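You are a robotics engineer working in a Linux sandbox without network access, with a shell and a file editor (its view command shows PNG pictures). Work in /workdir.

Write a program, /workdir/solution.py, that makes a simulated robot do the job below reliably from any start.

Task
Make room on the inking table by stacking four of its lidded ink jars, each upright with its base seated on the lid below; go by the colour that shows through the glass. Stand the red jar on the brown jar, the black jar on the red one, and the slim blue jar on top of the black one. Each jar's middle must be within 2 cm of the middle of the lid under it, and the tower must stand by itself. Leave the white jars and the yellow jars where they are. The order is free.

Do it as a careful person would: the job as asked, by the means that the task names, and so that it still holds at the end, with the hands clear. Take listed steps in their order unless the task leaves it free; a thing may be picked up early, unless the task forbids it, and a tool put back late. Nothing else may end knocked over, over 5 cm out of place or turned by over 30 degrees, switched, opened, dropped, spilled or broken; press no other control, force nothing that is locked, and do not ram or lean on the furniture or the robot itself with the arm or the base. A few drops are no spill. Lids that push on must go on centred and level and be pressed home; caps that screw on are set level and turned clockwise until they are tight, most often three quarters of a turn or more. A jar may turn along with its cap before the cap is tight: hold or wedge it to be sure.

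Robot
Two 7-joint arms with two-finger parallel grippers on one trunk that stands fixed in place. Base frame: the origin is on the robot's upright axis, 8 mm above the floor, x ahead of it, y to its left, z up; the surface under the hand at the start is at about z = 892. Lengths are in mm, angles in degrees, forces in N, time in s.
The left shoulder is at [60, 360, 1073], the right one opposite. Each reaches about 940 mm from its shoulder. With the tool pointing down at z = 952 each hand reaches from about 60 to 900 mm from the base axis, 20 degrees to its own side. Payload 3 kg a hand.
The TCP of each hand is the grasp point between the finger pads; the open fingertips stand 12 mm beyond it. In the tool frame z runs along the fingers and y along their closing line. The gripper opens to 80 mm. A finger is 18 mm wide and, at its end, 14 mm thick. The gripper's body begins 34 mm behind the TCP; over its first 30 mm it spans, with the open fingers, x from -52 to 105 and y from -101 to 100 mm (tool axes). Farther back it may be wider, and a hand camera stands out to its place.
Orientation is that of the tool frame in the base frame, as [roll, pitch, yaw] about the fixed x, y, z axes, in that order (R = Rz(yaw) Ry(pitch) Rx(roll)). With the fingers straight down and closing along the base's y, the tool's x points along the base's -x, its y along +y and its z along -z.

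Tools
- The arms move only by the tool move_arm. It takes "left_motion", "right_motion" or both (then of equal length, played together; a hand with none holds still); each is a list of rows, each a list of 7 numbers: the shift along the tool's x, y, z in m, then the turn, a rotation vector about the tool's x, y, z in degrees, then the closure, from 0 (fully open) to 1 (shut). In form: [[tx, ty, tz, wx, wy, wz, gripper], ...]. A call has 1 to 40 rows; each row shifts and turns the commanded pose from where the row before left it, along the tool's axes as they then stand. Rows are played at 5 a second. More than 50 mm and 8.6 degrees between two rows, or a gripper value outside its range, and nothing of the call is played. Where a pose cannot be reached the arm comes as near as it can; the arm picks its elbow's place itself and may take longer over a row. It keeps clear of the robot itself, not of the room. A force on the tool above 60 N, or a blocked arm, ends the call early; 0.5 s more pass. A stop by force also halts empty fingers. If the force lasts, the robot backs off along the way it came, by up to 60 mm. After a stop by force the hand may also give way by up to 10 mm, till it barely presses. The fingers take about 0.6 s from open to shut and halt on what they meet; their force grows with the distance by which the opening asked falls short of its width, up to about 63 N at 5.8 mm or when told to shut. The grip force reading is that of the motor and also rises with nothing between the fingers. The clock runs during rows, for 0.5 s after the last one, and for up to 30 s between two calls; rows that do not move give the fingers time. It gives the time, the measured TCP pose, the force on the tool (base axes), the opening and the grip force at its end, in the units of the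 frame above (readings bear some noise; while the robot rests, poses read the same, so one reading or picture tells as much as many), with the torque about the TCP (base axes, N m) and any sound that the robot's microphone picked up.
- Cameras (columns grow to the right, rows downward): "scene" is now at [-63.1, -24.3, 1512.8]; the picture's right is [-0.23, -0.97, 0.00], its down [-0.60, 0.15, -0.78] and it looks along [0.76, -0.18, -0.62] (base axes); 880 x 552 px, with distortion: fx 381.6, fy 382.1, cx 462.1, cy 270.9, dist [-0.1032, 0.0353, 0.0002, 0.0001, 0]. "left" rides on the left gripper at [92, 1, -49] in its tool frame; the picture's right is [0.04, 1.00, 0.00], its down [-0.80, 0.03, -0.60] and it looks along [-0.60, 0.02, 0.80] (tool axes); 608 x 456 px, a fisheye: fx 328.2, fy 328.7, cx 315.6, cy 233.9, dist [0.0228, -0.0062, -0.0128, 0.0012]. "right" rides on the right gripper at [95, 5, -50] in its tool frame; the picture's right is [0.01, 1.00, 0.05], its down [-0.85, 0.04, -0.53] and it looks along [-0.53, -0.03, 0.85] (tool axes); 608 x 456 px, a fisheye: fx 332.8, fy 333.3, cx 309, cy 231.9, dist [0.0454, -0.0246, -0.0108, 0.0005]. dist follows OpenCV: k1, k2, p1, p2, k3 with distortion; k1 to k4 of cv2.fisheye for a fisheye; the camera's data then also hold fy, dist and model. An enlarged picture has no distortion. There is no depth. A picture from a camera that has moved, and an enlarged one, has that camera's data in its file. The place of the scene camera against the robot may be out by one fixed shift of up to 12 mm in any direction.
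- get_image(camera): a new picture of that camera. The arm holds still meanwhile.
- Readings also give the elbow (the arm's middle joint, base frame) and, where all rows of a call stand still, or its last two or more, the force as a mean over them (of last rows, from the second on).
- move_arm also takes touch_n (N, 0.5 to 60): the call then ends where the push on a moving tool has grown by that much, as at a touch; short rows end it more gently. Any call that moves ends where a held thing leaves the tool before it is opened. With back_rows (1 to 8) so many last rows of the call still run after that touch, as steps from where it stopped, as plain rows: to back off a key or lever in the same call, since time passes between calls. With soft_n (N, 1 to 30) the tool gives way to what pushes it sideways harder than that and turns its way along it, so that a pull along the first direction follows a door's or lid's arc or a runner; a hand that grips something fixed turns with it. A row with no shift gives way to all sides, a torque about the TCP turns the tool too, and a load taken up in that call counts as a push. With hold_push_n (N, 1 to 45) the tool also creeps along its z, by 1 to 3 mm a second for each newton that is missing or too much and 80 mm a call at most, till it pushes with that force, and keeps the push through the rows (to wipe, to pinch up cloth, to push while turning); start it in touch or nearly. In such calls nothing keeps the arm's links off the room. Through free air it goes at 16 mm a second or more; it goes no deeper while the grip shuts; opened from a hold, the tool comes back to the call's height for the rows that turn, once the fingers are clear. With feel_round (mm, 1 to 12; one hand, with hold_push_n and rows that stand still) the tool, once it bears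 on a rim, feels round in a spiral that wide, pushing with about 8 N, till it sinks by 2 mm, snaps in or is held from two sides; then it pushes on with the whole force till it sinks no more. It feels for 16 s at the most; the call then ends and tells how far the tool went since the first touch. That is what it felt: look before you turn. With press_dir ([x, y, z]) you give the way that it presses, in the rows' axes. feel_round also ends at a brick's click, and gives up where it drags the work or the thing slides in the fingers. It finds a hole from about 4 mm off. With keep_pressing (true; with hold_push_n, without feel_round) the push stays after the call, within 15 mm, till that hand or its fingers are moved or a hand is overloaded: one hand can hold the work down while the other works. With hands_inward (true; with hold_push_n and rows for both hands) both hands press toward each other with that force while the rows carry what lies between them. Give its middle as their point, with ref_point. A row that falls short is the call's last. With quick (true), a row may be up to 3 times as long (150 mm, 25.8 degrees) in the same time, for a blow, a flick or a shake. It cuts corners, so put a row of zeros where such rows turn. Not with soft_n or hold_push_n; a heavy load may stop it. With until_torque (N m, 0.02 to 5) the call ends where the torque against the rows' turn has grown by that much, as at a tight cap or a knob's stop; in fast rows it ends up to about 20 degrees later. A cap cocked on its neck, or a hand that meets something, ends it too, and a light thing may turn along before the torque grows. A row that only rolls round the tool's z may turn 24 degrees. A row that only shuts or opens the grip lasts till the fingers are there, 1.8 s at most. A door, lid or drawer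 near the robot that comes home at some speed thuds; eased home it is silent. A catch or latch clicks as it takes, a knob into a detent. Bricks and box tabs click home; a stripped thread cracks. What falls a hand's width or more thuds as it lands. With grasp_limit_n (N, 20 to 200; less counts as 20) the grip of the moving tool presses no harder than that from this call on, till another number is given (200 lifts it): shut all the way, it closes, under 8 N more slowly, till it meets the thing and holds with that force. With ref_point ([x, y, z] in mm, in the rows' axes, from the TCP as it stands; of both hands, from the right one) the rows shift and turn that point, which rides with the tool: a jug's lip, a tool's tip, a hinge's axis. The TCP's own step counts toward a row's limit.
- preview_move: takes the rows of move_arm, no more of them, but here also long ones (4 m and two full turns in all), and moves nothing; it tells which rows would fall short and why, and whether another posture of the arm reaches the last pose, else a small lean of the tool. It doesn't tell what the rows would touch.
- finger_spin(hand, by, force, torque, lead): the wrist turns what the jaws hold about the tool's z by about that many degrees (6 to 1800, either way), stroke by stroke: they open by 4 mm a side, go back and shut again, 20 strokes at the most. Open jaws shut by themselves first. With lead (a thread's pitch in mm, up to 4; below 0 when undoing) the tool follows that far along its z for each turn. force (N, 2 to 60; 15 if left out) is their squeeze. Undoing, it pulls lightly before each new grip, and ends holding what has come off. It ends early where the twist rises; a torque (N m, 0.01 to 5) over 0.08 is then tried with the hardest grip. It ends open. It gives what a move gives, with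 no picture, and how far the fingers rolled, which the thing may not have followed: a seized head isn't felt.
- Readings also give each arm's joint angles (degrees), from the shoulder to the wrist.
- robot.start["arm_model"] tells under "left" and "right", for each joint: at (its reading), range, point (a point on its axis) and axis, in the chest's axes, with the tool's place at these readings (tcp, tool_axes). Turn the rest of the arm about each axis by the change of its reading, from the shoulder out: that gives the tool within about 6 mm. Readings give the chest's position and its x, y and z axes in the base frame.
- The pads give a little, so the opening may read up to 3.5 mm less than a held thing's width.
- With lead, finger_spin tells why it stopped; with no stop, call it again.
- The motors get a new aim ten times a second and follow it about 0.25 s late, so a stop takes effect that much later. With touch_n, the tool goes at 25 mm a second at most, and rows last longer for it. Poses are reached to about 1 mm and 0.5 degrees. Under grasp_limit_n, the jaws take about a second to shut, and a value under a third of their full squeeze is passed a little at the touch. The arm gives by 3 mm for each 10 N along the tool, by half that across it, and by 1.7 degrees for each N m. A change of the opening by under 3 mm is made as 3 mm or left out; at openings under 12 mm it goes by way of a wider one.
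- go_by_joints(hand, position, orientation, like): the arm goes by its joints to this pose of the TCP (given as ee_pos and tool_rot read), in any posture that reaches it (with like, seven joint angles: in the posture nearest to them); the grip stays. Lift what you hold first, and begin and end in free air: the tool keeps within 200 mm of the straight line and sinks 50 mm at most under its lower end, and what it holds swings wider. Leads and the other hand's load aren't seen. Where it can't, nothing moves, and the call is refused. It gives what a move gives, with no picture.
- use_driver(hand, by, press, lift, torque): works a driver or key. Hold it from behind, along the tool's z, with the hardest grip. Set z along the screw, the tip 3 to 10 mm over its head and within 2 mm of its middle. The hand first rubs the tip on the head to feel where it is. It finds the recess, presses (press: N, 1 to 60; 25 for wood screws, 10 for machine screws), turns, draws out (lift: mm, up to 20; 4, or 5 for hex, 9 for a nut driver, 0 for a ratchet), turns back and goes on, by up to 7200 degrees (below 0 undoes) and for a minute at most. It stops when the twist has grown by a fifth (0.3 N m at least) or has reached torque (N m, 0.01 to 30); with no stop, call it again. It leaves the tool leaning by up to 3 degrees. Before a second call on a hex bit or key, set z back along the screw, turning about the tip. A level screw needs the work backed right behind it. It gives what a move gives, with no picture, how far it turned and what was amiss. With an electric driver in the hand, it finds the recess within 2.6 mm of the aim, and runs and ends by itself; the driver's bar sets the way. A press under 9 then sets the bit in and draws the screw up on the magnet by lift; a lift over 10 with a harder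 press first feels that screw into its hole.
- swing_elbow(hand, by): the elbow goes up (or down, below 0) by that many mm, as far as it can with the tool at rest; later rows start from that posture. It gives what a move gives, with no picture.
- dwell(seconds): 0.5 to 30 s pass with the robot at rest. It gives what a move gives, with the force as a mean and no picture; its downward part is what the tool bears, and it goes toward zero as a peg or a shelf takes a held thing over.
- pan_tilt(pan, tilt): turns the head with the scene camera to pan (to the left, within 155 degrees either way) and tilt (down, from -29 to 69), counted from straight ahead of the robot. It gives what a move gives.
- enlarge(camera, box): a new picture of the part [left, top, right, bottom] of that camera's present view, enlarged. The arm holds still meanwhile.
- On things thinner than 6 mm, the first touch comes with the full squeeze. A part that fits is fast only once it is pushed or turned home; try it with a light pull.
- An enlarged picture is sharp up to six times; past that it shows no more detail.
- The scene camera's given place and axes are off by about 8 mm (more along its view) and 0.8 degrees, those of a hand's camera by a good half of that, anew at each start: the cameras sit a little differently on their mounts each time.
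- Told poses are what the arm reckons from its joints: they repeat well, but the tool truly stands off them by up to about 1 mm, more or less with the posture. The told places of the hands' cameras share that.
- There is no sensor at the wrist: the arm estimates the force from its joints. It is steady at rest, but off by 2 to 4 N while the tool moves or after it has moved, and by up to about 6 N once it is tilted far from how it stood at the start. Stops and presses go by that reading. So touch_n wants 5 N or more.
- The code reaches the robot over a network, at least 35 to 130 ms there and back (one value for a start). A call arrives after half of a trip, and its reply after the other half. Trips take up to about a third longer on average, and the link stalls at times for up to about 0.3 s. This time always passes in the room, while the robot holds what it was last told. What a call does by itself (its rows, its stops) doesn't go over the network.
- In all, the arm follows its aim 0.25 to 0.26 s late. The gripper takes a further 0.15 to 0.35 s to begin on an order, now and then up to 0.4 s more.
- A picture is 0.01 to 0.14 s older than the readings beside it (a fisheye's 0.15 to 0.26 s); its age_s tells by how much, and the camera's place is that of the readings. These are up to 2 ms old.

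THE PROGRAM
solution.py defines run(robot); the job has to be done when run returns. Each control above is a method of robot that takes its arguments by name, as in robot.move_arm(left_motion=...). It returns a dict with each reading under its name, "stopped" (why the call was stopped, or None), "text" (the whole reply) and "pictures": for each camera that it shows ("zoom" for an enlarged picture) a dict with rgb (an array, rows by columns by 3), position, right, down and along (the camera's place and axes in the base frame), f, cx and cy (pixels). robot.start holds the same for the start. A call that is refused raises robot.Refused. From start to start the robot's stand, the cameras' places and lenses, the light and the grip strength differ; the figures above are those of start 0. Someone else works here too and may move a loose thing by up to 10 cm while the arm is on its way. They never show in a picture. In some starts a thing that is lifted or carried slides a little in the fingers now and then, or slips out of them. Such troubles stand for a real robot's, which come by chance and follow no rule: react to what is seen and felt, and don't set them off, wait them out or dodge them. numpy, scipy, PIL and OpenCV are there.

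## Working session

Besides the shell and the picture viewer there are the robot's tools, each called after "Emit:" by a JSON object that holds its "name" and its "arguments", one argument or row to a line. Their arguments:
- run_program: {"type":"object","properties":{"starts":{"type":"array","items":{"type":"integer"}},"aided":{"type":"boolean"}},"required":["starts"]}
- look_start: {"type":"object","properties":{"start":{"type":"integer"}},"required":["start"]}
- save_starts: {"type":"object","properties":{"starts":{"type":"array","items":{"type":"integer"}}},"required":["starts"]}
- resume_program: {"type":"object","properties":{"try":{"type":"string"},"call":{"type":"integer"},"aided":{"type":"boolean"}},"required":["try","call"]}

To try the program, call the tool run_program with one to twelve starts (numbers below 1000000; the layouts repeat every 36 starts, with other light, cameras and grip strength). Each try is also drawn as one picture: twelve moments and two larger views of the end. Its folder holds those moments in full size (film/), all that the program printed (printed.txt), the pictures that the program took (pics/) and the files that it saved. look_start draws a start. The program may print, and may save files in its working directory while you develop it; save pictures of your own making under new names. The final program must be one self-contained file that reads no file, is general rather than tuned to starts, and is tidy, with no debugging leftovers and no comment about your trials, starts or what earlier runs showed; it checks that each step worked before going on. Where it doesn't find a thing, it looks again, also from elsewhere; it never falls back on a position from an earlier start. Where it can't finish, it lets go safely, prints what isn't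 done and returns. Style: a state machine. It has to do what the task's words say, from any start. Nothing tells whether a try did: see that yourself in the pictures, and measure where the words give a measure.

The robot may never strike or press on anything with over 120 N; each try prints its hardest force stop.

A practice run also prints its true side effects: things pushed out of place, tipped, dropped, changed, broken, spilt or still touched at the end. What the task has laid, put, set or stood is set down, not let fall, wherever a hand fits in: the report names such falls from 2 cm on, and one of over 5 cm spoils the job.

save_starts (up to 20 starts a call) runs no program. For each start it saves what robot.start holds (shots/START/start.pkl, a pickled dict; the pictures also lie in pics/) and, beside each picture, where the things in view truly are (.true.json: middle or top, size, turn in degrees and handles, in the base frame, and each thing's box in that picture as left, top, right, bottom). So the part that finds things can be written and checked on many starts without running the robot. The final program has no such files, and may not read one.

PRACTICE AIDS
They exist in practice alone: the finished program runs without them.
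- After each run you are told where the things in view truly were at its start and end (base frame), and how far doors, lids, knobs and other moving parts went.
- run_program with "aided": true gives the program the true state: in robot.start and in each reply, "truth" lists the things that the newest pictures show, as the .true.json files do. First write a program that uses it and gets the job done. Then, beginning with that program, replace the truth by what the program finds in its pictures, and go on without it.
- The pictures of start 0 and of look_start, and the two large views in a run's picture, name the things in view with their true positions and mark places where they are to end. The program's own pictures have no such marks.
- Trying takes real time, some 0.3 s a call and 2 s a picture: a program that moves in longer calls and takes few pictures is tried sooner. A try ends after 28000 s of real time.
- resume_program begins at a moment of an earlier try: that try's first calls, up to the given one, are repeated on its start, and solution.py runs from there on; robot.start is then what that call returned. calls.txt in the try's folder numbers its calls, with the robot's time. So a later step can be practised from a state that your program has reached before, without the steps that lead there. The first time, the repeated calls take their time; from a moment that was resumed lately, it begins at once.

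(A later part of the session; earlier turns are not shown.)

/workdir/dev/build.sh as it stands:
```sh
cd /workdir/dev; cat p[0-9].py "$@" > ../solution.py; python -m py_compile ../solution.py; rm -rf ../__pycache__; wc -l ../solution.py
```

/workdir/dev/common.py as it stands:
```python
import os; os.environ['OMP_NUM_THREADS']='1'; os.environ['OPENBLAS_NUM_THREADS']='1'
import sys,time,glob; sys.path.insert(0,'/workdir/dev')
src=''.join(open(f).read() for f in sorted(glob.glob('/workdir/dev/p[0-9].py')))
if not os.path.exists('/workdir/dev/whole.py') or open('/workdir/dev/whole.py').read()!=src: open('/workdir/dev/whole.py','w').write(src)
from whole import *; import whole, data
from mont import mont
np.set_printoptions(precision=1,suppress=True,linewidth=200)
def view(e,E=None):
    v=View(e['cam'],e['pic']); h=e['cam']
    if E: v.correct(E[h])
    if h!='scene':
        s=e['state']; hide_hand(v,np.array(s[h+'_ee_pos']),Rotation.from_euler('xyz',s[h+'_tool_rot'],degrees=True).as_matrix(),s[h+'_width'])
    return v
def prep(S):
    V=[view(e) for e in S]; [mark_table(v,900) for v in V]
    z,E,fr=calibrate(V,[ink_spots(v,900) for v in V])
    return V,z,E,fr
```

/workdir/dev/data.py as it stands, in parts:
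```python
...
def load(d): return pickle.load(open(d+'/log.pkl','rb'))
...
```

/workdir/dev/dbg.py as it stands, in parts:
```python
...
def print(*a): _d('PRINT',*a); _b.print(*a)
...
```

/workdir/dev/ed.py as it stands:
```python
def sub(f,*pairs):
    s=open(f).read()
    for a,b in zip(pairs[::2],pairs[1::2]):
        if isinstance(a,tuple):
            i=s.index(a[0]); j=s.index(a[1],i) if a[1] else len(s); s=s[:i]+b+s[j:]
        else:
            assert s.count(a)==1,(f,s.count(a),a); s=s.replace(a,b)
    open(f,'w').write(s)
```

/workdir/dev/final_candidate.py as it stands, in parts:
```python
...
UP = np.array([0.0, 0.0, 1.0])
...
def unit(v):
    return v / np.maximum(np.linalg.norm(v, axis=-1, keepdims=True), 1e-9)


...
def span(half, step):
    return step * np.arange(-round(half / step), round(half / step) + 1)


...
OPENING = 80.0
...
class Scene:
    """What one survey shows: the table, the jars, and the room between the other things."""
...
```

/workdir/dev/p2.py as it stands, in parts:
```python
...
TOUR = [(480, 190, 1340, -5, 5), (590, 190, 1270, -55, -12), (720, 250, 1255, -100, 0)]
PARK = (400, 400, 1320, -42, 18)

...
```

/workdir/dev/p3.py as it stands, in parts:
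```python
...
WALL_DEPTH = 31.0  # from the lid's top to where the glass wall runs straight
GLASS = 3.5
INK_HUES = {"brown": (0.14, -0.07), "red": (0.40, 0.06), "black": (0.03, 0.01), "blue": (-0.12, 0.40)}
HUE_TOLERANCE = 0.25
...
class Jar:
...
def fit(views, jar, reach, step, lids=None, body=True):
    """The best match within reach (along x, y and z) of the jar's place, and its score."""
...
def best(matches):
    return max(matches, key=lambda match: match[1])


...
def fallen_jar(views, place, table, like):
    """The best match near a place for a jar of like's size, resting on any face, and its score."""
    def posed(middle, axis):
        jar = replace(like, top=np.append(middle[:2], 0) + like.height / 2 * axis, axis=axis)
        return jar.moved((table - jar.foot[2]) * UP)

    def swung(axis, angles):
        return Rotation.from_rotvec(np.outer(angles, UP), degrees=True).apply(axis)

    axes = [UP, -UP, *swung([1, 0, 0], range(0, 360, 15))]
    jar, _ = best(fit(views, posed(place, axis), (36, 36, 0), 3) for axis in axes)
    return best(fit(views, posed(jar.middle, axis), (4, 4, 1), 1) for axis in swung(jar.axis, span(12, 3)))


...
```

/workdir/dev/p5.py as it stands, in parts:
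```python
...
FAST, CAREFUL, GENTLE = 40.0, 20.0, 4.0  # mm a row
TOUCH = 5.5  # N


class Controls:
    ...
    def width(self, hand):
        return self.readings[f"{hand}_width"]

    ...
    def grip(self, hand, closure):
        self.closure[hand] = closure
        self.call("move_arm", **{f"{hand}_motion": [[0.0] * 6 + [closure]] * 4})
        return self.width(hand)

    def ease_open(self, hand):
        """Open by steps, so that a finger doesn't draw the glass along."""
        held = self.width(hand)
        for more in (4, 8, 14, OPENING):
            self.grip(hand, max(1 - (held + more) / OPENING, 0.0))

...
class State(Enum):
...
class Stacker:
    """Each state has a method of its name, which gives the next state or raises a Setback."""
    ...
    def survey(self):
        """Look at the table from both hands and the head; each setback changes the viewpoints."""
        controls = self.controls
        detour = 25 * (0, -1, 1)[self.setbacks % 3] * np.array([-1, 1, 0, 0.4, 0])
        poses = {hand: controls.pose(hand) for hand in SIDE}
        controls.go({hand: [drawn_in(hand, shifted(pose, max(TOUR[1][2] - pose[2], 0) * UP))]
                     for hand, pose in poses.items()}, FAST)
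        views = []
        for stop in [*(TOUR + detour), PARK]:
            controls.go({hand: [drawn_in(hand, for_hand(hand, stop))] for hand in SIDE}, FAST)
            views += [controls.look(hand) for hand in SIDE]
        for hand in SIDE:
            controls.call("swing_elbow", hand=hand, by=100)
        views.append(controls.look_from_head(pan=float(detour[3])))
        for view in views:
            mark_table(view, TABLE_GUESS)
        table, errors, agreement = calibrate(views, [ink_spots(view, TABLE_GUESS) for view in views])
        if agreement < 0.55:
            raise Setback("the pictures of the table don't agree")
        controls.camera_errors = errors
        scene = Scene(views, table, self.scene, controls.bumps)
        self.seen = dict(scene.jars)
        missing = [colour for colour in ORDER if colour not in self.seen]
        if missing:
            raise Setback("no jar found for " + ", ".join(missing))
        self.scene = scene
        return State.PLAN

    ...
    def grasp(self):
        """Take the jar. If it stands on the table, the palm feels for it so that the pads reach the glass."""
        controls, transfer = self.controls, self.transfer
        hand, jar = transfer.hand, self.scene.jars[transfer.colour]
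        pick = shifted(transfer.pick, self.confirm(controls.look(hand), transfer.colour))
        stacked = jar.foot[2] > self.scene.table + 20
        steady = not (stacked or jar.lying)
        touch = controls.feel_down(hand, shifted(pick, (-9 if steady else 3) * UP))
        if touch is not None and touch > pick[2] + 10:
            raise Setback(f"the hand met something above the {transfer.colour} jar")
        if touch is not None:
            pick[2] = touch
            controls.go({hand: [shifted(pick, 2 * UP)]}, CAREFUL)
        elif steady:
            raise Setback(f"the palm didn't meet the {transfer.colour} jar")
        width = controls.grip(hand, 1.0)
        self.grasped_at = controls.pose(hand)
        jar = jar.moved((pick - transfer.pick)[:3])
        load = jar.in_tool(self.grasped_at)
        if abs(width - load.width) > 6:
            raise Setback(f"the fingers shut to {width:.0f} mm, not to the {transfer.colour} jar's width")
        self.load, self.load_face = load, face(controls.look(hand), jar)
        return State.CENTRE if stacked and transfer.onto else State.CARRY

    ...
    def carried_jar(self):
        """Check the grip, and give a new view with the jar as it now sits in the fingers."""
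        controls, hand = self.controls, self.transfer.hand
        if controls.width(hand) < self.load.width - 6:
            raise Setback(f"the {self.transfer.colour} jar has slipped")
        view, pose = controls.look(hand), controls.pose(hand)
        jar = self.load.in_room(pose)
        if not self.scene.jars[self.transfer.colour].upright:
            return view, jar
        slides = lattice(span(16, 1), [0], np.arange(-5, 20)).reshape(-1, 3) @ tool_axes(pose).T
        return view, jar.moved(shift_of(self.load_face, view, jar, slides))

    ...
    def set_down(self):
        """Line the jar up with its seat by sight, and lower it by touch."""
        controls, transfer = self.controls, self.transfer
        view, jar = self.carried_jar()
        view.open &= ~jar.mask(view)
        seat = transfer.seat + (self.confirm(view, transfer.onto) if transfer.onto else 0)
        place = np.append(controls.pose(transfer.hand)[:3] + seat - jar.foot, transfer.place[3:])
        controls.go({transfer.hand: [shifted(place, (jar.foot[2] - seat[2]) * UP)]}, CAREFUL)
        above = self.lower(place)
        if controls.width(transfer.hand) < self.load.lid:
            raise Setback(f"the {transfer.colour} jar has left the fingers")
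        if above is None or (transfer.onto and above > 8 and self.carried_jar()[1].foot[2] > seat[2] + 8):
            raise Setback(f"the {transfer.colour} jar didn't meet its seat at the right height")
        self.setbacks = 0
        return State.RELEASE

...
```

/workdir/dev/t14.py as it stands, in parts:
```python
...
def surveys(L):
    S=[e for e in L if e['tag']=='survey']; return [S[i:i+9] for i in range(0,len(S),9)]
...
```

View /workdir/runs/022_start503/film.png

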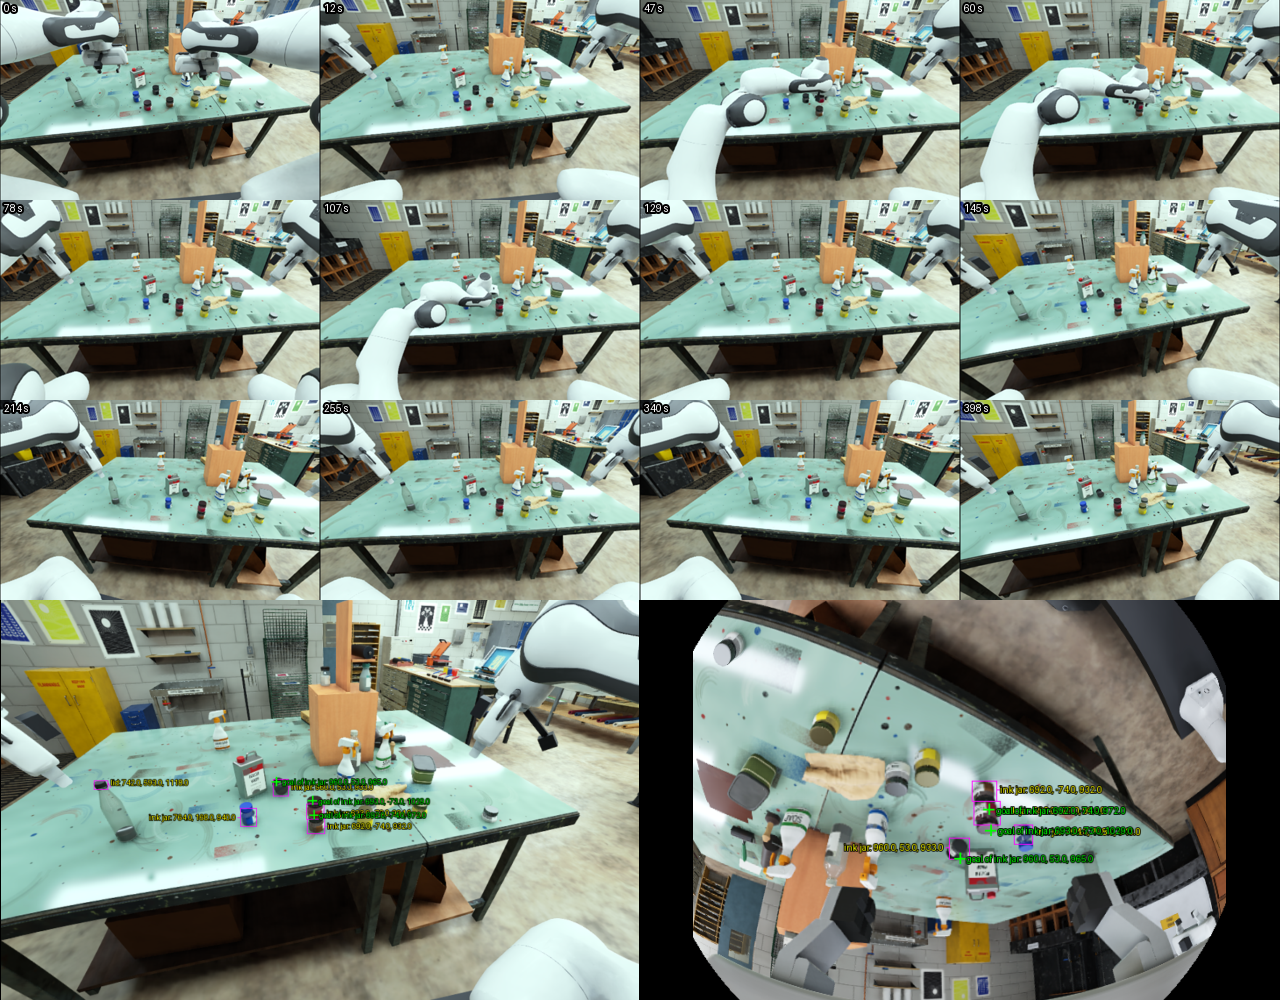

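View /workdir/runs/022_start35/film.png

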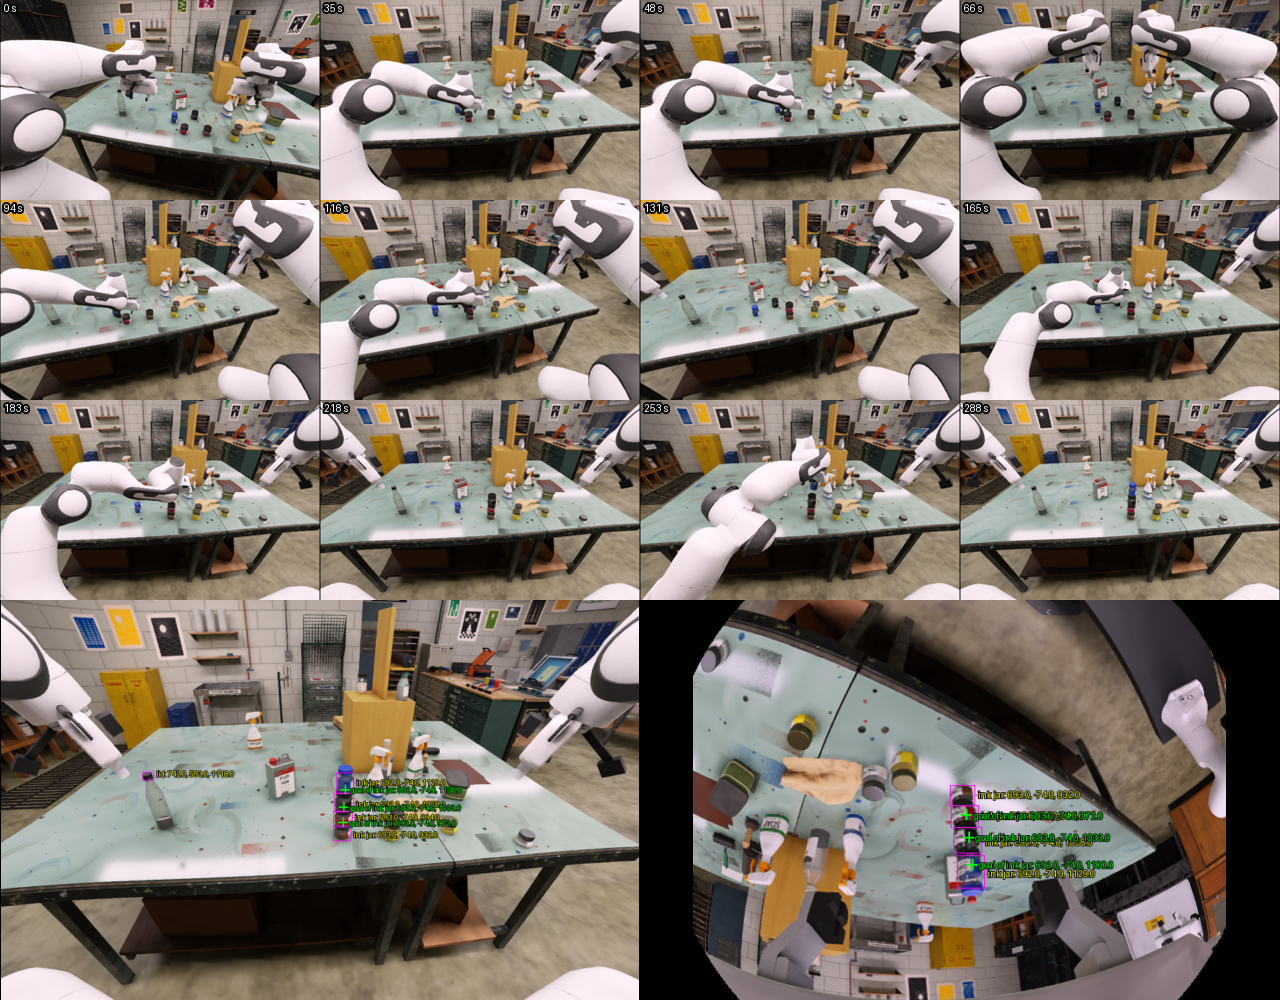

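```bash
cd /workdir/dev; cat > t33.py <<'E'
import glob,re,numpy as np
names=['red','brown','black','blue']
import pickle
for d in sorted(glob.glob('../runs/0[12]*/dbg.txt')):
    L=open(d).read().split('\n'); log=None
    for i,l in enumerate(L):
        if l.startswith('PRINT') and ('slipped' in l or 'left the' in l):
            mv=[m for m in L[:i] if re.match(r'\s+[\d.]+ (left|right) \d+ \[',m)][-1]
            pose=np.array(mv.split('[')[1].split(']')[0].split(),float); w=re.search(r' w ([\d.]+) ([\d.]+)',mv).groups()
            c=re.search(r"colour='(\w+)'",[m for m in L[:i] if 'plan_transfer' in m][-1]).group(1)
            pic=[m for m in L[:i] if m.startswith('   pic')][-1]; k=int(pic.split()[1])
            log=log or pickle.load(open(d.replace('dbg.txt','log.pkl'),'rb'))
            J=lambda e:[t for t in e['truth'] if t['name']=='ink jar'][names.index(c)]
            nxt=[e for e in log[k+1:] if e['tag']=='survey']
            if not nxt or not log[k].get('truth'): continue
            a,b=J(log[k]),J(nxt[min(8,len(nxt)-1)])
            dd=np.array(b['centre'][:2])-pose[:2]; y=np.radians(pose[3])
            print('%-13s %-5s from tilt %3d lean %4.0f z %4.0f w %5s/%5s -> tilt %3d  fwd %5.0f side %5.0f  %s'%(d[8:-8],c,a['tilt'],pose[4],pose[2]-b['foot_top_z'][0]-33,*w,b['tilt'],dd@[np.cos(y),np.sin(y)],dd@[-np.sin(y),np.cos(y)],re.findall(r'row \d+',mv)))
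E
python t33.py
```

```text
013_start49   red   from tilt   0 lean    5 z   53 w  35.0/  0.0 -> tilt   0  fwd    -2 side    -4  ['row 5']
014_start52   black from tilt   0 lean   25 z   64 w  50.2/ 49.6 -> tilt   0  fwd    -1 side    -1  []
014_start52   blue  from tilt   0 lean   30 z   74 w  40.7/  0.0 -> tilt   0  fwd    -7 side     2  ['row 4']
014_start54   black from tilt   0 lean   10 z   74 w  47.6/  0.1 -> tilt  90  fwd    -5 side    23  ['row 5']
014_start55   blue  from tilt   0 lean   15 z   71 w   4.9/  0.0 -> tilt   0  fwd     2 side    -4  ['row 4']
014_start55   blue  from tilt   0 lean   15 z  138 w   0.0/ 38.2 -> tilt  90  fwd     5 side   -37  ['row 4']
014_start74   red   from tilt   0 lean    5 z  104 w   0.0/ 24.2 -> tilt  90  fwd   -33 side   -96  ['row 4']
015_start55   black from tilt   0 lean   15 z   75 w  47.5/  0.0 -> tilt  90  fwd    50 side   -25  ['row 5']
016_start11   black from tilt   0 lean   20 z   64 w  41.5/  0.1 -> tilt   0  fwd     2 side    -2  ['row 4']
016_start49   black from tilt   0 lean   10 z   60 w   0.0/ 23.0 -> tilt   0  fwd     0 side    -1  ['row 4']
016_start49   black from tilt   0 lean   10 z   60 w   9.9/  0.1 -> tilt   0  fwd    -1 side    -2  ['row 4']
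016_start49   black from tilt   0 lean   10 z   59 w   0.0/  0.0 -> tilt   0  fwd     1 side    -9  ['row 5']
016_start52   black from tilt   0 lean   25 z  169 w  50.0/ 49.0 -> tilt   0  fwd    78 side   162  []
016_start54   red   from tilt   0 lean    5 z   53 w   0.0/ 22.7 -> tilt   0  fwd     4 side     7  ['row 5']
016_start80   blue  from tilt   0 lean   20 z   72 w   0.9/  0.0 -> tilt   0  fwd    -4 side     2  ['row 4']
016_start80   blue  from tilt   0 lean   20 z  189 w   0.0/ 27.6 -> tilt  90  fwd    55 side    76  ['row 7']
016_start9    red   from tilt   0 lean  -10 z  131 w  48.6/  0.1 -> tilt 180  fwd    -8 side   -59  ['row 4']
016_start9    red   from tilt   0 lean  -20 z   59 w  49.6/ 41.0 -> tilt   0  fwd     0 side    -0  []
016_start9    blue  from tilt   0 lean   16 z   74 w  41.3/  0.1 -> tilt  90  fwd   -99 side     5  ['row 5']
016_start9    blue  from tilt  90 lean    8 z   59 w  41.0/  0.0 -> tilt  90  fwd    67 side  -171  ['row 5']
017_start49   black from tilt   0 lean   10 z  130 w   0.0/ 22.9 -> tilt  90  fwd   -14 side    58  ['row 4']
017_start49   blue  from tilt   0 lean   15 z   77 w  41.4/  0.0 -> tilt  90  fwd     8 side    94  ['row 5']
017_start55   red   from tilt   0 lean    5 z   54 w  49.0/ 46.0 -> tilt   0  fwd    -1 side    -1  ['row 4']
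017_start55   blue  from tilt   1 lean   15 z  154 w   0.0/ 24.5 -> tilt  90  fwd    15 side   -38  ['row 5']
017_start9    black from tilt   0 lean   10 z   61 w   0.0/ 34.1 -> tilt   0  fwd     9 side    13  ['row 5']
019_start49   red   from tilt   0 lean    5 z   54 w  17.6/  0.0 -> tilt   0  fwd    12 side   -51  ['row 5']
019_start54   black from tilt   0 lean   10 z   72 w  29.0/  0.0 -> tilt  90  fwd     8 side   -14  ['row 5']
020_start109  blue  from tilt   0 lean   -0 z   65 w  41.2/  0.1 -> tilt   0  fwd    -0 side    12  ['row 5']
020_start111  red   from tilt   0 lean   -5 z   55 w  31.4/  0.0 -> tilt   0  fwd     2 side     3  ['row 5']
020_start111  black from tilt   0 lean   10 z   62 w  23.8/  0.0 -> tilt   0  fwd    -7 side    -1  ['row 5']
020_start113  black from tilt   0 lean   10 z   74 w  49.3/  0.0 -> tilt  90  fwd    -7 side   -73  ['row 5']
020_start113  black from tilt  90 lean  -24 z   56 w  48.0/  0.2 -> tilt  90  fwd   -12 side   303  ['row 5']
021_start118  red   from tilt   0 lean   10 z   56 w   5.9/  0.0 -> tilt   0  fwd    39 side     9  ['row 5']
021_start118  blue  from tilt   0 lean   25 z   82 w   4.5/  0.2 -> tilt  90  fwd     1 side    17  ['row 5']
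```

```bash
cd /workdir/dev; cp p5.py p5_validated.txt; cat > e2.py <<'E'
from ed import sub
sub('p5.py',
'TOUCH = 5.5  # N\n','TOUCH = 5.5  # N\nSQUEEZE = 4.5  # by which the opening asked falls short of a carried jar\n',
'    def ease_open(self, hand):',
'''    def hold(self, hand):
        """Keep the squeeze on what the fingers have shut on, with no way left for them to snap shut."""
        self.grip(hand, 1 - (self.width(hand) - SQUEEZE) / OPENING)

    def holds(self, hand):
        return self.width(hand) > OPENING * (1 - self.closure[hand]) + SQUEEZE / 3

    def ease_open(self, hand):''',
'        self.load, self.load_face = load,','        controls.hold(hand)\n        self.load, self.load_face = load,',
'        if controls.width(hand) < self.load.width - 6:\n','        if not controls.holds(hand):\n',
'        if controls.width(transfer.hand) < self.load.lid:\n','        if not controls.holds(transfer.hand):\n')
E
python e2.py; sh build.sh dbg.py
```

```text
1279 ../solution.py
```

Emit:
{"name": "run_program", "arguments": {
  "starts": [49,113],
  "aided": true
}}

```text
start 49: the program ran to its end; ended at 280 s after 163 calls; force stops 0; side effects: none; picture: runs/023_start49/film.png
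truly, at the start (base frame, mm): ink jar middle [614.0, 43.0, 935.0], turned 3.0 degrees; ink jar middle [622.0, -132.0, 935.0], turned -4.0 degrees; ink jar middle [776.0, -24.0, 937.0], turned 3.0 degrees; ink jar middle [736.0, 114.0, 942.0], turned -17.0 degrees; lid middle [752.0, 540.0, 1134.0], turned 25.0 degrees; lid middle [584.0, -280.0, 971.0], turned 12.0 degrees; lid middle [736.0, 114.0, 976.0], turned -17.0 degrees; drawing ink bottle middle [752.0, 540.0, 1022.0], turned 25.0 degrees; lid middle [622.0, -132.0, 961.0], turned -4.0 degrees; ink jar middle [584.0, -280.0, 940.0], turned 12.0 degrees; lid middle [653.0, -322.0, 966.0], turned -23.0 degrees; lid middle [614.0, 43.0, 961.0], turned 3.0 degrees; ink jar middle [653.0, -322.0, 937.0], turned -23.0 degrees; lid middle [594.0, -510.0, 951.0], turned 24.0 degrees; lid middle [776.0, -24.0, 966.0], turned 3.0 degrees; ink jar middle [594.0, -510.0, 930.0], turned 24.0 degrees
truly, at the end (base frame, mm): ink jar middle [622.0, -133.0, 996.0], turned 19.0 degrees; ink jar middle [622.0, -132.0, 935.0], turned -4.0 degrees; ink jar middle [622.0, -132.0, 1060.0], turned -8.0 degrees; ink jar middle [621.0, -133.0, 1132.0], turned -17.0 degrees; lid middle [621.0, -133.0, 1165.0], turned -17.0 degrees; lid middle [584.0, -280.0, 971.0], turned 12.0 degrees; lid middle [622.0, -132.0, 1089.0], turned -8.0 degrees; lid middle [752.0, 540.0, 1134.0], turned 25.0 degrees; lid middle [594.0, -510.0, 951.0], turned 24.0 degrees; lid middle [653.0, -322.0, 966.0], turned -23.0 degrees; ink jar middle [584.0, -280.0, 940.0], turned 12.0 degrees
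truly, parts that move: water spray bottle trigger turns from 0 (shut) to 20 (open) degrees: -0 at the start, -0 to -0 on the way, -0 at the end
CARRY: the red jar has slipped
Done: the red jar stands on the brown one, 1 mm off its middle.
Done: the black jar stands on the red one, 1 mm off its middle.
Done: the blue jar stands on the black one, 1 mm off its middle.

start 113: the program ran to its end; ended at 833 s after 411 calls; force stops 0; side effects: caddy jar tipped; caddy jar was dropped, not set down; picture: runs/023_start113/film.png
truly, at the start (base frame, mm): ink jar middle [646.0, -103.0, 929.0], turned 8.0 degrees; ink jar middle [660.0, -265.0, 929.0], turned -8.0 degrees; ink jar middle [830.0, -167.0, 931.0], turned -3.0 degrees; ink jar middle [775.0, -33.0, 936.0], turned -8.0 degrees; hard ground bottle middle [621.0, 90.0, 970.0], turned -44.0 degrees; lid middle [610.0, -415.0, 965.0], turned 6.0 degrees; lid middle [660.0, -265.0, 955.0], turned -8.0 degrees; ink jar middle [610.0, -415.0, 934.0], turned 6.0 degrees; lid middle [775.0, -33.0, 970.0], turned -8.0 degrees; lid middle [646.0, -103.0, 955.0], turned 8.0 degrees; lid middle [846.0, 392.0, 1127.0], turned 41.0 degrees; lid middle [675.0, -463.0, 960.0], turned -28.0 degrees; ink jar middle [675.0, -463.0, 931.0], turned -28.0 degrees; drawing ink bottle middle [846.0, 392.0, 1016.0], turned 41.0 degrees
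truly, at the end (base frame, mm): ink jar middle [656.0, -264.0, 990.0], turned -68.0 degrees; ink jar middle [660.0, -265.0, 929.0], turned -8.0 degrees; ink jar middle [656.0, -264.0, 1054.0], turned -28.0 degrees; ink jar middle [961.0, -8.0, 926.0], turned 97.0 degrees; lid middle [656.0, -264.0, 1083.0], turned -28.0 degrees; lid middle [610.0, -415.0, 965.0], turned 6.0 degrees; lid middle [656.0, -264.0, 1016.0], turned -68.0 degrees; ink jar middle [610.0, -415.0, 934.0], turned 6.0 degrees
truly, parts that move: water spray bottle trigger turns from 0 (shut) to 20 (open) degrees: -0 at the start, -0 to -0 on the way, -0 at the end
CARRY: the right hand fell short of its goal (stopped in row 8 (right hand): the held thing left the tool; the commanded pose is now the measured one)
GRASP: the red jar isn't where it was
GRASP: the red jar isn't where it was
CARRY: the black jar has slipped
CARRY: the right hand fell short of its goal (stopped in row 8 (right hand): the held thing left the tool; the commanded pose is now the measured one)
PLAN: there is no clear way to move the blue jar
PLAN: there is no clear way to move the blue jar
PLAN: there is no clear way to move the blue jar
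PLAN: there is no clear way to move the blue jar
PLAN: there is no clear way to move the blue jar
PLAN: there is no clear way to move the blue jar
PLAN: there is no clear way to move the blue jar
Done: the red jar stands on the brown one, 5 mm off its middle.
Done: the black jar stands on the red one, 1 mm off its middle.
Not done: the blue jar wasn't seen standing centred on the black one.
```

```bash
cd /workdir/dev; grep -h -B4 -A5 "STATE carry" ../runs/023_*/dbg.txt | grep -E " w |PRINT|slide" | sed -E 's/elb \[[^]]*\]//' | cut -c1-150 | head -30; sed -i "s#'../runs/0\[12\]\*/dbg.txt'#'../runs/'+__import__('sys').argv[1]+'/dbg.txt'#" t33.py; python t33.py '023*'
```

```text
    39.2 right 3 [ 643.7 -103.1  931.1   60.3   -5. ] F [0.0, 0.9, 0.2] w 80.0 0.1   
    41.2 right 4 [ 643.4 -103.5  931.2   60.3   -5.1] F [-0.2, 0.8, 0.9] w 58.6 44.7   
    42.6 right 4 [ 643.4 -103.5  931.2   60.3   -5.1] F [-0.4, 0.9, 1.2] w 58.6 28.0   
    44.4 right 5 [ 644.1 -102.9  986.4   60.3   -5.4] F [-0.1, 0.7, -0.6] w 58.6 27.1   
   slide [-0.4 -0.8  1.1] like 0.71 0.70
    46.9 right 19 [ 654.2 -136.3 1067.1   53.1   -5.1] F [0.2, 1.2, 1.3] w 53.9 0.0  stopped in row 8 (right hand): the held thing left the tool; the 
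PRINT CARRY: the right hand fell short of its goal (stopped in row 8 (right hand): the held thing left the tool; the commanded pose is now the measure
    118.7 right 31 [ 787.8 -107.7  933.8  -33.    -0.2] F [0.2, 0.4, 2.3] w 80.0 0.1   
    120.5 right 4 [ 787.8 -107.7  934.   -33.    -0.2] F [0.1, 0.5, 2.4] w 58.6 44.8   
    121.8 right 4 [ 787.8 -107.7  934.   -33.    -0.2] F [0.1, 0.6, 2.2] w 58.9 27.9   
    123.6 right 5 [ 787.4 -107.4  989.   -33.1   -0. ] F [0.5, -0.6, -0.4] w 58.9 28.0   
    130.2 right 29 [ 600.5 -145.9  970.1  -30.    -0.3] F [0.0, 0.3, -0.5] w 58.9 27.6   
    292.2 right 32 [ 605.  -147.7  931.6  150.2   24. ] F [-0.8, 0.5, -0.5] w 79.7 0.1   
    294.0 right 4 [ 605.  -147.6  931.7  150.2   24. ] F [-0.7, 0.6, -0.6] w 57.7 45.0   
    295.4 right 4 [ 605.  -147.6  931.7  150.2   24. ] F [-0.7, 0.6, -0.2] w 57.7 27.1   
    297.1 right 5 [ 604.8 -147.8  987.7  150.2   24. ] F [-0.1, 0.5, -0.8] w 57.7 27.3   
    301.3 right 17 [ 617.1 -140.9  965.7  135.   -47.8] F [0.3, -0.6, 1.8] w 57.7 27.3   
    362.4 right 3 [ 633.7 -159.1  933.6   59.9  -15.1] F [0.6, 0.7, -0.4] w 79.7 0.1   
    364.2 right 4 [ 633.5 -158.8  933.4   59.9  -15. ] F [-0.3, 1.4, -0.1] w 58.6 45.0   
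    365.6 right 4 [ 633.5 -158.8  933.4   59.9  -15. ] F [-0.1, 1.4, -0.2] w 58.6 27.7   
    367.3 right 5 [ 633.4 -158.5  990.    59.9  -15.3] F [0.3, 0.9, -1.1] w 58.6 28.2   
   slide [0. 0. 0.] like 0.74 0.74
    371.2 right 15 [ 693.4 -230.1 1033.8   45.3  -14.9] F [-0.1, -0.1, -0.1] w 58.6 28.6   
    429.3 right 3 [ 834.6 -168.4  936.1   60.    10.2] F [-0.4, 0.9, 0.7] w 79.7 0.0   
    431.1 right 4 [ 834.6 -168.4  936.1   60.    10.2] F [-0.1, 1.2, 0.7] w 59.5 45.1   
    432.5 right 4 [ 834.5 -168.4  936.1   60.    10.2] F [-0.5, 1.0, 0.3] w 59.5 27.5   
    433.8 right 5 [ 835.2 -167.9  991.8   60.    10.2] F [-0.1, 1.1, 0.5] w 54.9 0.1  stopped in row 4 (right hand): the held thing left the tool; the
PRINT CARRY: the black jar has slipped
    435.8 right 4 [ 835.1 -168.1  992.1   60.    10.2] F [-0.2, 1.1, 0.6] w 0.0 34.8   
    489.5 right 3 [ 831.4 -164.9  936.4   59.9    9.9] F [-0.8, 0.5, 1.4] w 80.0 0.1   
023_start113  red   from tilt   1 lean   -5 z  139 w  53.9/  0.0 -> tilt  90  fwd   103 side  -100  ['row 8']
023_start113  black from tilt   0 lean   10 z   59 w  54.9/  0.1 -> tilt   0  fwd     1 side     4  ['row 4']
023_start113  blue  from tilt   0 lean    5 z  212 w  45.3/  0.1 -> tilt  90  fwd   194 side  -132  ['row 8']
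023_start49   red   from tilt   0 lean    5 z   53 w  54.7/  0.1 -> tilt   0  fwd    -6 side   -35  ['row 5']
```

```bash
cd /workdir/dev; cp p5_validated.txt p5.py; sh build.sh; md5sum ../solution.py; grep -E "fallen_jars|plan_transfer|fit |PRINT|pic" ../runs/023_start113/dbg.txt | sed -n '7,34p' | cut -c1-230
```

```text
1224 ../solution.py
25a6890b292c3029205e1d768d16dd2c  ../solution.py
PRINT CARRY: the right hand fell short of its goal (stopped in row 8 (right hand): the held thing left the tool; the commanded pose is now the measured one)
   fallen_jars -> {'red': [ 823.1 -132.3  931. ] [ 8.4 -5.4  0. ] r25.0 h59.8}
   plan_transfer -> (Transfer(colour='red', onto=None, seat=array([ 612. , -152. ,  901.5]), hand='right', pick=array([ 787. , -108.9,  931. ,  132. ,    0. ]), place=array([ 608.1, -151. ,  926.5,  165. ,  -72. ])), np.float64(30
   plan_transfer -> (Transfer(colour='red', onto=None, seat=array([ 612. , -152. ,  901.5]), hand='right', pick=array([ 787. , -108.9,  931. ,  -33. ,    0. ]), place=array([ 600.7, -145.5,  931. ,  -30. ,    0. ])), np.float64(1.
   pic 21 right [([796.0, -114.0, 930.0], 90), ([660.0, -265.0, 929.0], 0), ([835.0, -169.0, 931.0], 0), ([775.0, -33.0, 936.0], 0)]
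   fit 0.58 [-2.  2.  0.]
   fit 0.58 [-2.  2.  0.]
   pic 22 right [([796.0, -114.0, 929.0], 90), ([660.0, -265.0, 929.0], 0), ([835.0, -169.0, 931.0], 0), ([775.0, -33.0, 936.0], 0)]
   pic 23 right [([796.0, -113.0, 984.0], 90), ([660.0, -265.0, 929.0], 0), ([835.0, -169.0, 931.0], 0), ([775.0, -33.0, 936.0], 0)]
   pic 24 right [([609.0, -151.0, 965.0], 90), ([660.0, -265.0, 929.0], 0), ([835.0, -169.0, 931.0], 0), ([775.0, -33.0, 936.0], 0)]
   pic 25 right [([610.0, -150.0, 929.0], 90), ([660.0, -265.0, 929.0], 0), ([835.0, -169.0, 931.0], 0), ([775.0, -33.0, 936.0], 0)]
   pic 26 right [([615.0, -152.0, 929.0], 98), ([660.0, -265.0, 929.0], 0), ([835.0, -169.0, 931.0], 0), ([775.0, -33.0, 936.0], 0)]
   fallen_jars -> {'red': [ 642.9 -168.   929.8] [ 8.7 -5.   0. ] r25.0 h59.8}
   plan_transfer -> (Transfer(colour='red', onto=None, seat=array([ 620. , -144. ,  901.3]), hand='right', pick=array([ 605.7, -146.5,  929.8,  150. ,   24. ]), place=array([ 618. , -140.5,  926.3,  120. ,  -48. ])), np.float64(0.
   pic 36 right [([615.0, -152.0, 929.0], 98), ([660.0, -265.0, 929.0], 0), ([835.0, -169.0, 931.0], 0), ([775.0, -33.0, 936.0], 0)]
   fit 0.31 [-1.  0.  0.]
   fit 0.31 [-1.  0.  0.]
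PRINT GRASP: the red jar isn't where it was
   fallen_jars -> {'red': [ 642.6 -167.6  929.3] [ 8.9 -4.5  0. ] r25.0 h59.8}
   plan_transfer -> (Transfer(colour='red', onto=None, seat=array([ 612. , -152. ,  900.8]), hand='right', pick=array([ 604.3, -148.1,  929.3,  153. ,   24. ]), place=array([ 610. , -148.5,  925.8,  120. ,  -48. ])), np.float64(0.
   pic 46 right [([615.0, -152.0, 929.0], 98), ([660.0, -265.0, 929.0], 0), ([835.0, -169.0, 931.0], 0), ([775.0, -33.0, 936.0], 0)]
   fit 0.29 [ 5. -5.  0.]
   fit 0.29 [ 5. -5.  0.]
PRINT GRASP: the red jar isn't where it was
   fallen_jars -> {'red': [ 641.9 -168.   929.6] [ 8.7 -5.   0. ] r25.0 h59.8}
   plan_transfer -> (Transfer(colour='red', onto=None, seat=array([ 620. , -144. ,  901.1]), hand='right', pick=array([ 604.7, -146.5,  929.6,  150. ,   24. ]), place=array([ 617.1, -141.1,  926.1,  135. ,  -48. ])), np.float64(0.
   pic 56 right [([615.0, -152.0, 929.0], 98), ([660.0, -265.0, 929.0], 0), ([835.0, -169.0, 931.0], 0), ([775.0, -33.0, 936.0], 0)]
   fit 0.33 [ 2. -2.  0.]
```

```bash
cd /workdir/dev; cp p3.py p3_validated.txt; cat > e3.py <<'E'
from ed import sub
sub('p3.py',
'''    """The best match near a place for a jar of like's size, resting on any face, and its score."""
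''','''    """The best match near a place for a jar of like's size, and its score.

    The jar may rest on either end, on its wall, or tipped from its wall onto the lid's rim.
    """
''',
'''    return best(fit(views, posed(jar.middle, axis), (4, 4, 1), 1) for axis in swung(jar.axis, span(12, 3)))
''','''    axes = [unit(axis - dip * UP) for axis in swung(jar.axis, span(12, 3)) for dip in (0, LID_DIP)]
    return best(fit(views, posed(jar.middle, axis), (4, 4, 1), 1) for axis in axes)
''',
'GLASS = 3.5\n','LID_DIP = 0.14  # slope of a jar that lies on its shoulder and its lid\nGLASS = 3.5\n')
sub('p5.py',
'detour = 25 * (0, -1, 1)[self.setbacks % 3] * np.array([-1, 1, 0, 0.4, 0])','detour = DETOURS[self.setbacks % len(DETOURS)]')
sub('p2.py','PARK = (400','''DETOURS = np.array([(x, y, 0, -0.4 * x, 0) for x, y in
                    ((0, 0), (25, -25), (-25, 25), (0, 40), (0, 150), (0, 280), (25, 220), (-25, 340))])
PARK = (400''')
E
cp p2.py p2_validated.txt; python e3.py; cat > x6.py <<'E'


def _p(self):
    self.setbacks={0:4}.get(self.setbacks,self.setbacks+1)
    return State.SURVEY if self.setbacks<8 else State.GIVEN_UP
Stacker.plan=_p
E
sh build.sh dbg.py x6.py
```

```text
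1283 ../solution.py
```

Emit:
{"name": "run_program", "arguments": {
  "starts": [113,109],
  "aided": true
}}

```text
start 113: the program ran to its end; ended at 109 s after 85 calls; force stops 0; side effects: none; picture: runs/024_start113/film.png
truly, at the start (base frame, mm): ink jar middle [646.0, -103.0, 929.0], turned 8.0 degrees; ink jar middle [660.0, -265.0, 929.0], turned -8.0 degrees; ink jar middle [830.0, -167.0, 931.0], turned -3.0 degrees; ink jar middle [775.0, -33.0, 936.0], turned -8.0 degrees; hard ground bottle middle [621.0, 90.0, 970.0], turned -44.0 degrees; lid middle [610.0, -415.0, 965.0], turned 6.0 degrees; lid middle [660.0, -265.0, 955.0], turned -8.0 degrees; ink jar middle [610.0, -415.0, 934.0], turned 6.0 degrees; lid middle [775.0, -33.0, 970.0], turned -8.0 degrees; lid middle [646.0, -103.0, 955.0], turned 8.0 degrees; lid middle [846.0, 392.0, 1127.0], turned 41.0 degrees; lid middle [675.0, -463.0, 960.0], turned -28.0 degrees; ink jar middle [675.0, -463.0, 931.0], turned -28.0 degrees; drawing ink bottle middle [846.0, 392.0, 1016.0], turned 41.0 degrees
truly, at the end (base frame, mm): ink jar middle [646.0, -103.0, 929.0], turned 8.0 degrees; ink jar middle [660.0, -265.0, 929.0], turned -8.0 degrees; ink jar middle [830.0, -167.0, 931.0], turned -3.0 degrees; ink jar middle [775.0, -33.0, 936.0], turned -8.0 degrees; lid middle [610.0, -415.0, 965.0], turned 6.0 degrees; ink jar middle [610.0, -415.0, 934.0], turned 6.0 degrees
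truly, parts that move: water spray bottle trigger turns from 0 (shut) to 20 (open) degrees: -0 at the start, -0 to -0 on the way, -0 at the end; soap spray bottle trigger turns from 0 (shut) to 20 (open) degrees: -0 at the start, -0 to -0 on the way, -0 at the end
Not done: the red jar wasn't seen standing centred on the brown one.
Not done: the black jar wasn't seen standing centred on the red one.
Not done: the blue jar wasn't seen standing centred on the black one.

start 109: the program ran to its end; ended at 108 s after 85 calls; force stops 0; side effects: none; picture: runs/024_start109/film.png
truly, at the start (base frame, mm): ink jar middle [614.0, -36.0, 926.0], turned 6.0 degrees; ink jar middle [594.0, -187.0, 926.0], turned 0.0 degrees; ink jar middle [762.0, -108.0, 928.0], turned -6.0 degrees; ink jar middle [718.0, 31.0, 933.0], turned 4.0 degrees; polish bottle middle [759.0, 218.0, 962.0], turned -66.0 degrees; water spray bottle trigger middle [802.0, -328.0, 1077.0], turned to -0.0 degrees (shut 0.0, open 20.0); lid middle [565.0, -346.0, 962.0], turned 8.0 degrees; lid middle [631.0, -392.0, 957.0], turned -26.0 degrees; lid middle [718.0, 31.0, 967.0], turned 4.0 degrees; lid middle [788.0, 455.0, 1129.0], turned -9.0 degrees; ink jar middle [565.0, -346.0, 931.0], turned 8.0 degrees; ink jar middle [631.0, -392.0, 928.0], turned -26.0 degrees; lid middle [594.0, -187.0, 952.0], turned 0.0 degrees; lid middle [614.0, -36.0, 952.0], turned 6.0 degrees; drawing ink bottle middle [788.0, 455.0, 1015.0], turned -9.0 degrees; water spray bottle middle [831.0, -318.0, 1009.0], turned 20.0 degrees
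truly, at the end (base frame, mm): ink jar middle [614.0, -36.0, 926.0], turned 6.0 degrees; ink jar middle [594.0, -187.0, 926.0], turned 0.0 degrees; ink jar middle [762.0, -108.0, 928.0], turned -6.0 degrees; ink jar middle [718.0, 31.0, 933.0], turned 4.0 degrees; lid middle [565.0, -346.0, 962.0], turned 8.0 degrees; lid middle [631.0, -392.0, 957.0], turned -26.0 degrees; ink jar middle [565.0, -346.0, 931.0], turned 8.0 degrees; lid middle [788.0, 455.0, 1129.0], turned -9.0 degrees; lid middle [559.0, -576.0, 942.0], turned 21.0 degrees
truly, parts that move: water spray bottle trigger turns from 0 (shut) to 20 (open) degrees: -0 at the start, -0 to -0 on the way, -0 at the end; soap spray bottle trigger turns from 0 (shut) to 20 (open) degrees: -0 at the start, -0 to -0 on the way, -0 at the end
Not done: the red jar wasn't seen standing centred on the brown one.
Not done: the black jar wasn't seen standing centred on the red one.
Not done: the blue jar wasn't seen standing centred on the black one.
```

```bash
cd /workdir/dev; grep -h -E "standing_jars|PRINT [A-Z_]+:" ../runs/024_*/dbg.txt | cut -c1-220; cat > t34.py <<'E'
from t14 import *
import pickle
def f(d):
    o=[]; sc=None
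    for S in surveys(data.load('/workdir/runs/'+d)):
        V,z,E,fr=prep(S); sc=Scene(V,z,sc); o.append(sc); print(d,round(z,1),round(fr,2))
    pickle.dump(o,open('/tmp/sc_'+d+'.pkl','wb'))
    def img(sc):
        H=sc.heights[::-1,::-1]; im=cv2.applyColorMap(np.uint8(np.clip(H/330,0,1)*255),cv2.COLORMAP_TURBO); im[H==0]=255
        return np.pad(cv2.resize(im[15:85],None,fx=3,fy=3,interpolation=0),((1,1),(1,1),(0,0)))
    return np.vstack([img(s) for s in o])
with Pool(2) as p: cv2.imwrite('/tmp/a.png',np.hstack(p.map(f,['024_start113','024_start109'])))
E
python t34.py
```

```text
   standing_jars -> {'red': [614.2 -35.8 956.8]  r25.0 h59.8, 'blue': [718.2  31.2 972.6]  r21.5 h75.6, 'brown': [ 593.8 -186.2  957.4]  r25.5 h60.4, 'black': [ 762.  -107.8  962. ]  r25.5 h65.0}
   standing_jars -> {'red': [614.2 -36.8 957.3]  r25.0 h59.8, 'brown': [ 594.  -187.8  957.3]  r25.5 h59.8, 'black': [ 761.2 -108.6  962.5]  r25.0 h65.0, 'blue': [718.2  31.  973.1]  r21.5 h75.6}
   standing_jars -> {'red': [615. -36. 956.]  r25.0 h59.8, 'brown': [ 594.  -187.8  956.8]  r25.0 h60.6, 'black': [ 762.6 -108.6  961.2]  r25.0 h65.0, 'blue': [718.2  31.8 972.4]  r21.5 h76.2}
   standing_jars -> {'red': [614.2 -35.2 957. ]  r25.0 h59.8, 'brown': [ 593.2 -187.   957.8]  r25.5 h60.6, 'black': [ 761.2 -107.8  962.2]  r25.0 h65.0, 'blue': [718.2  31.8 972.8]  r21.5 h75.6}
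   standing_jars -> {'red': [614.2 -36.  956.9]  r25.0 h59.8, 'brown': [ 594.  -187.2  957.7]  r25.5 h60.6, 'blue': [718.2  31.  972.7]  r21.5 h75.6, 'black': [ 762.  -108.   961.3]  r25.0 h64.2}
   standing_jars -> {'red': [ 644.8 -102.8  960.9]  r25.0 h60.4, 'black': [ 829.  -166.8  965.5]  r25.0 h65.0, 'blue': [774.2 -33.6 975.3]  r21.5 h74.8, 'brown': [ 658.8 -264.2  960.3]  r25.0 h59.8}
   standing_jars -> {'red': [ 644.8 -102.8  962.3]  r25.5 h60.4, 'black': [ 829.  -166.8  966.9]  r25.5 h65.0, 'blue': [774.2 -33.  977.5]  r21.5 h75.6, 'brown': [ 658.8 -264.8  962.3]  r25.5 h60.4}
   standing_jars -> {'red': [ 645.4 -102.8  962.3]  r25.0 h59.8, 'black': [ 830.2 -167.4  967.5]  r25.5 h65.0, 'brown': [ 658.8 -265.4  962.9]  r25.5 h60.4, 'blue': [775.  -33.8 978.1]  r21.0 h75.6}
   standing_jars -> {'red': [ 644.8 -103.4  962.8]  r25.0 h60.4, 'black': [ 829.4 -168.   967.4]  r25.5 h65.0, 'blue': [774.2 -33.8 978. ]  r21.5 h75.6, 'brown': [ 658.4 -266.2  963. ]  r25.5 h60.6}
   standing_jars -> {'brown': [ 658.8 -266.2  963.4]  r25.5 h61.2, 'blue': [775.6 -33.8 978.4]  r21.0 h76.2, 'black': [ 829.4 -168.2  968. ]  r25.0 h65.8, 'red': [ 646.2 -103.4  962. ]  r25.0 h59.8}
024_start113 900.5 0.94
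024_start113 901.9 0.94
024_start113 902.5 0.93
024_start113 902.4 0.96
024_start113 902.4 0.9
024_start109 897.0 0.94
024_start109 897.5 0.94
024_start109 896.3 0.94
024_start109 897.0 0.94
024_start109 897.1 0.95
```

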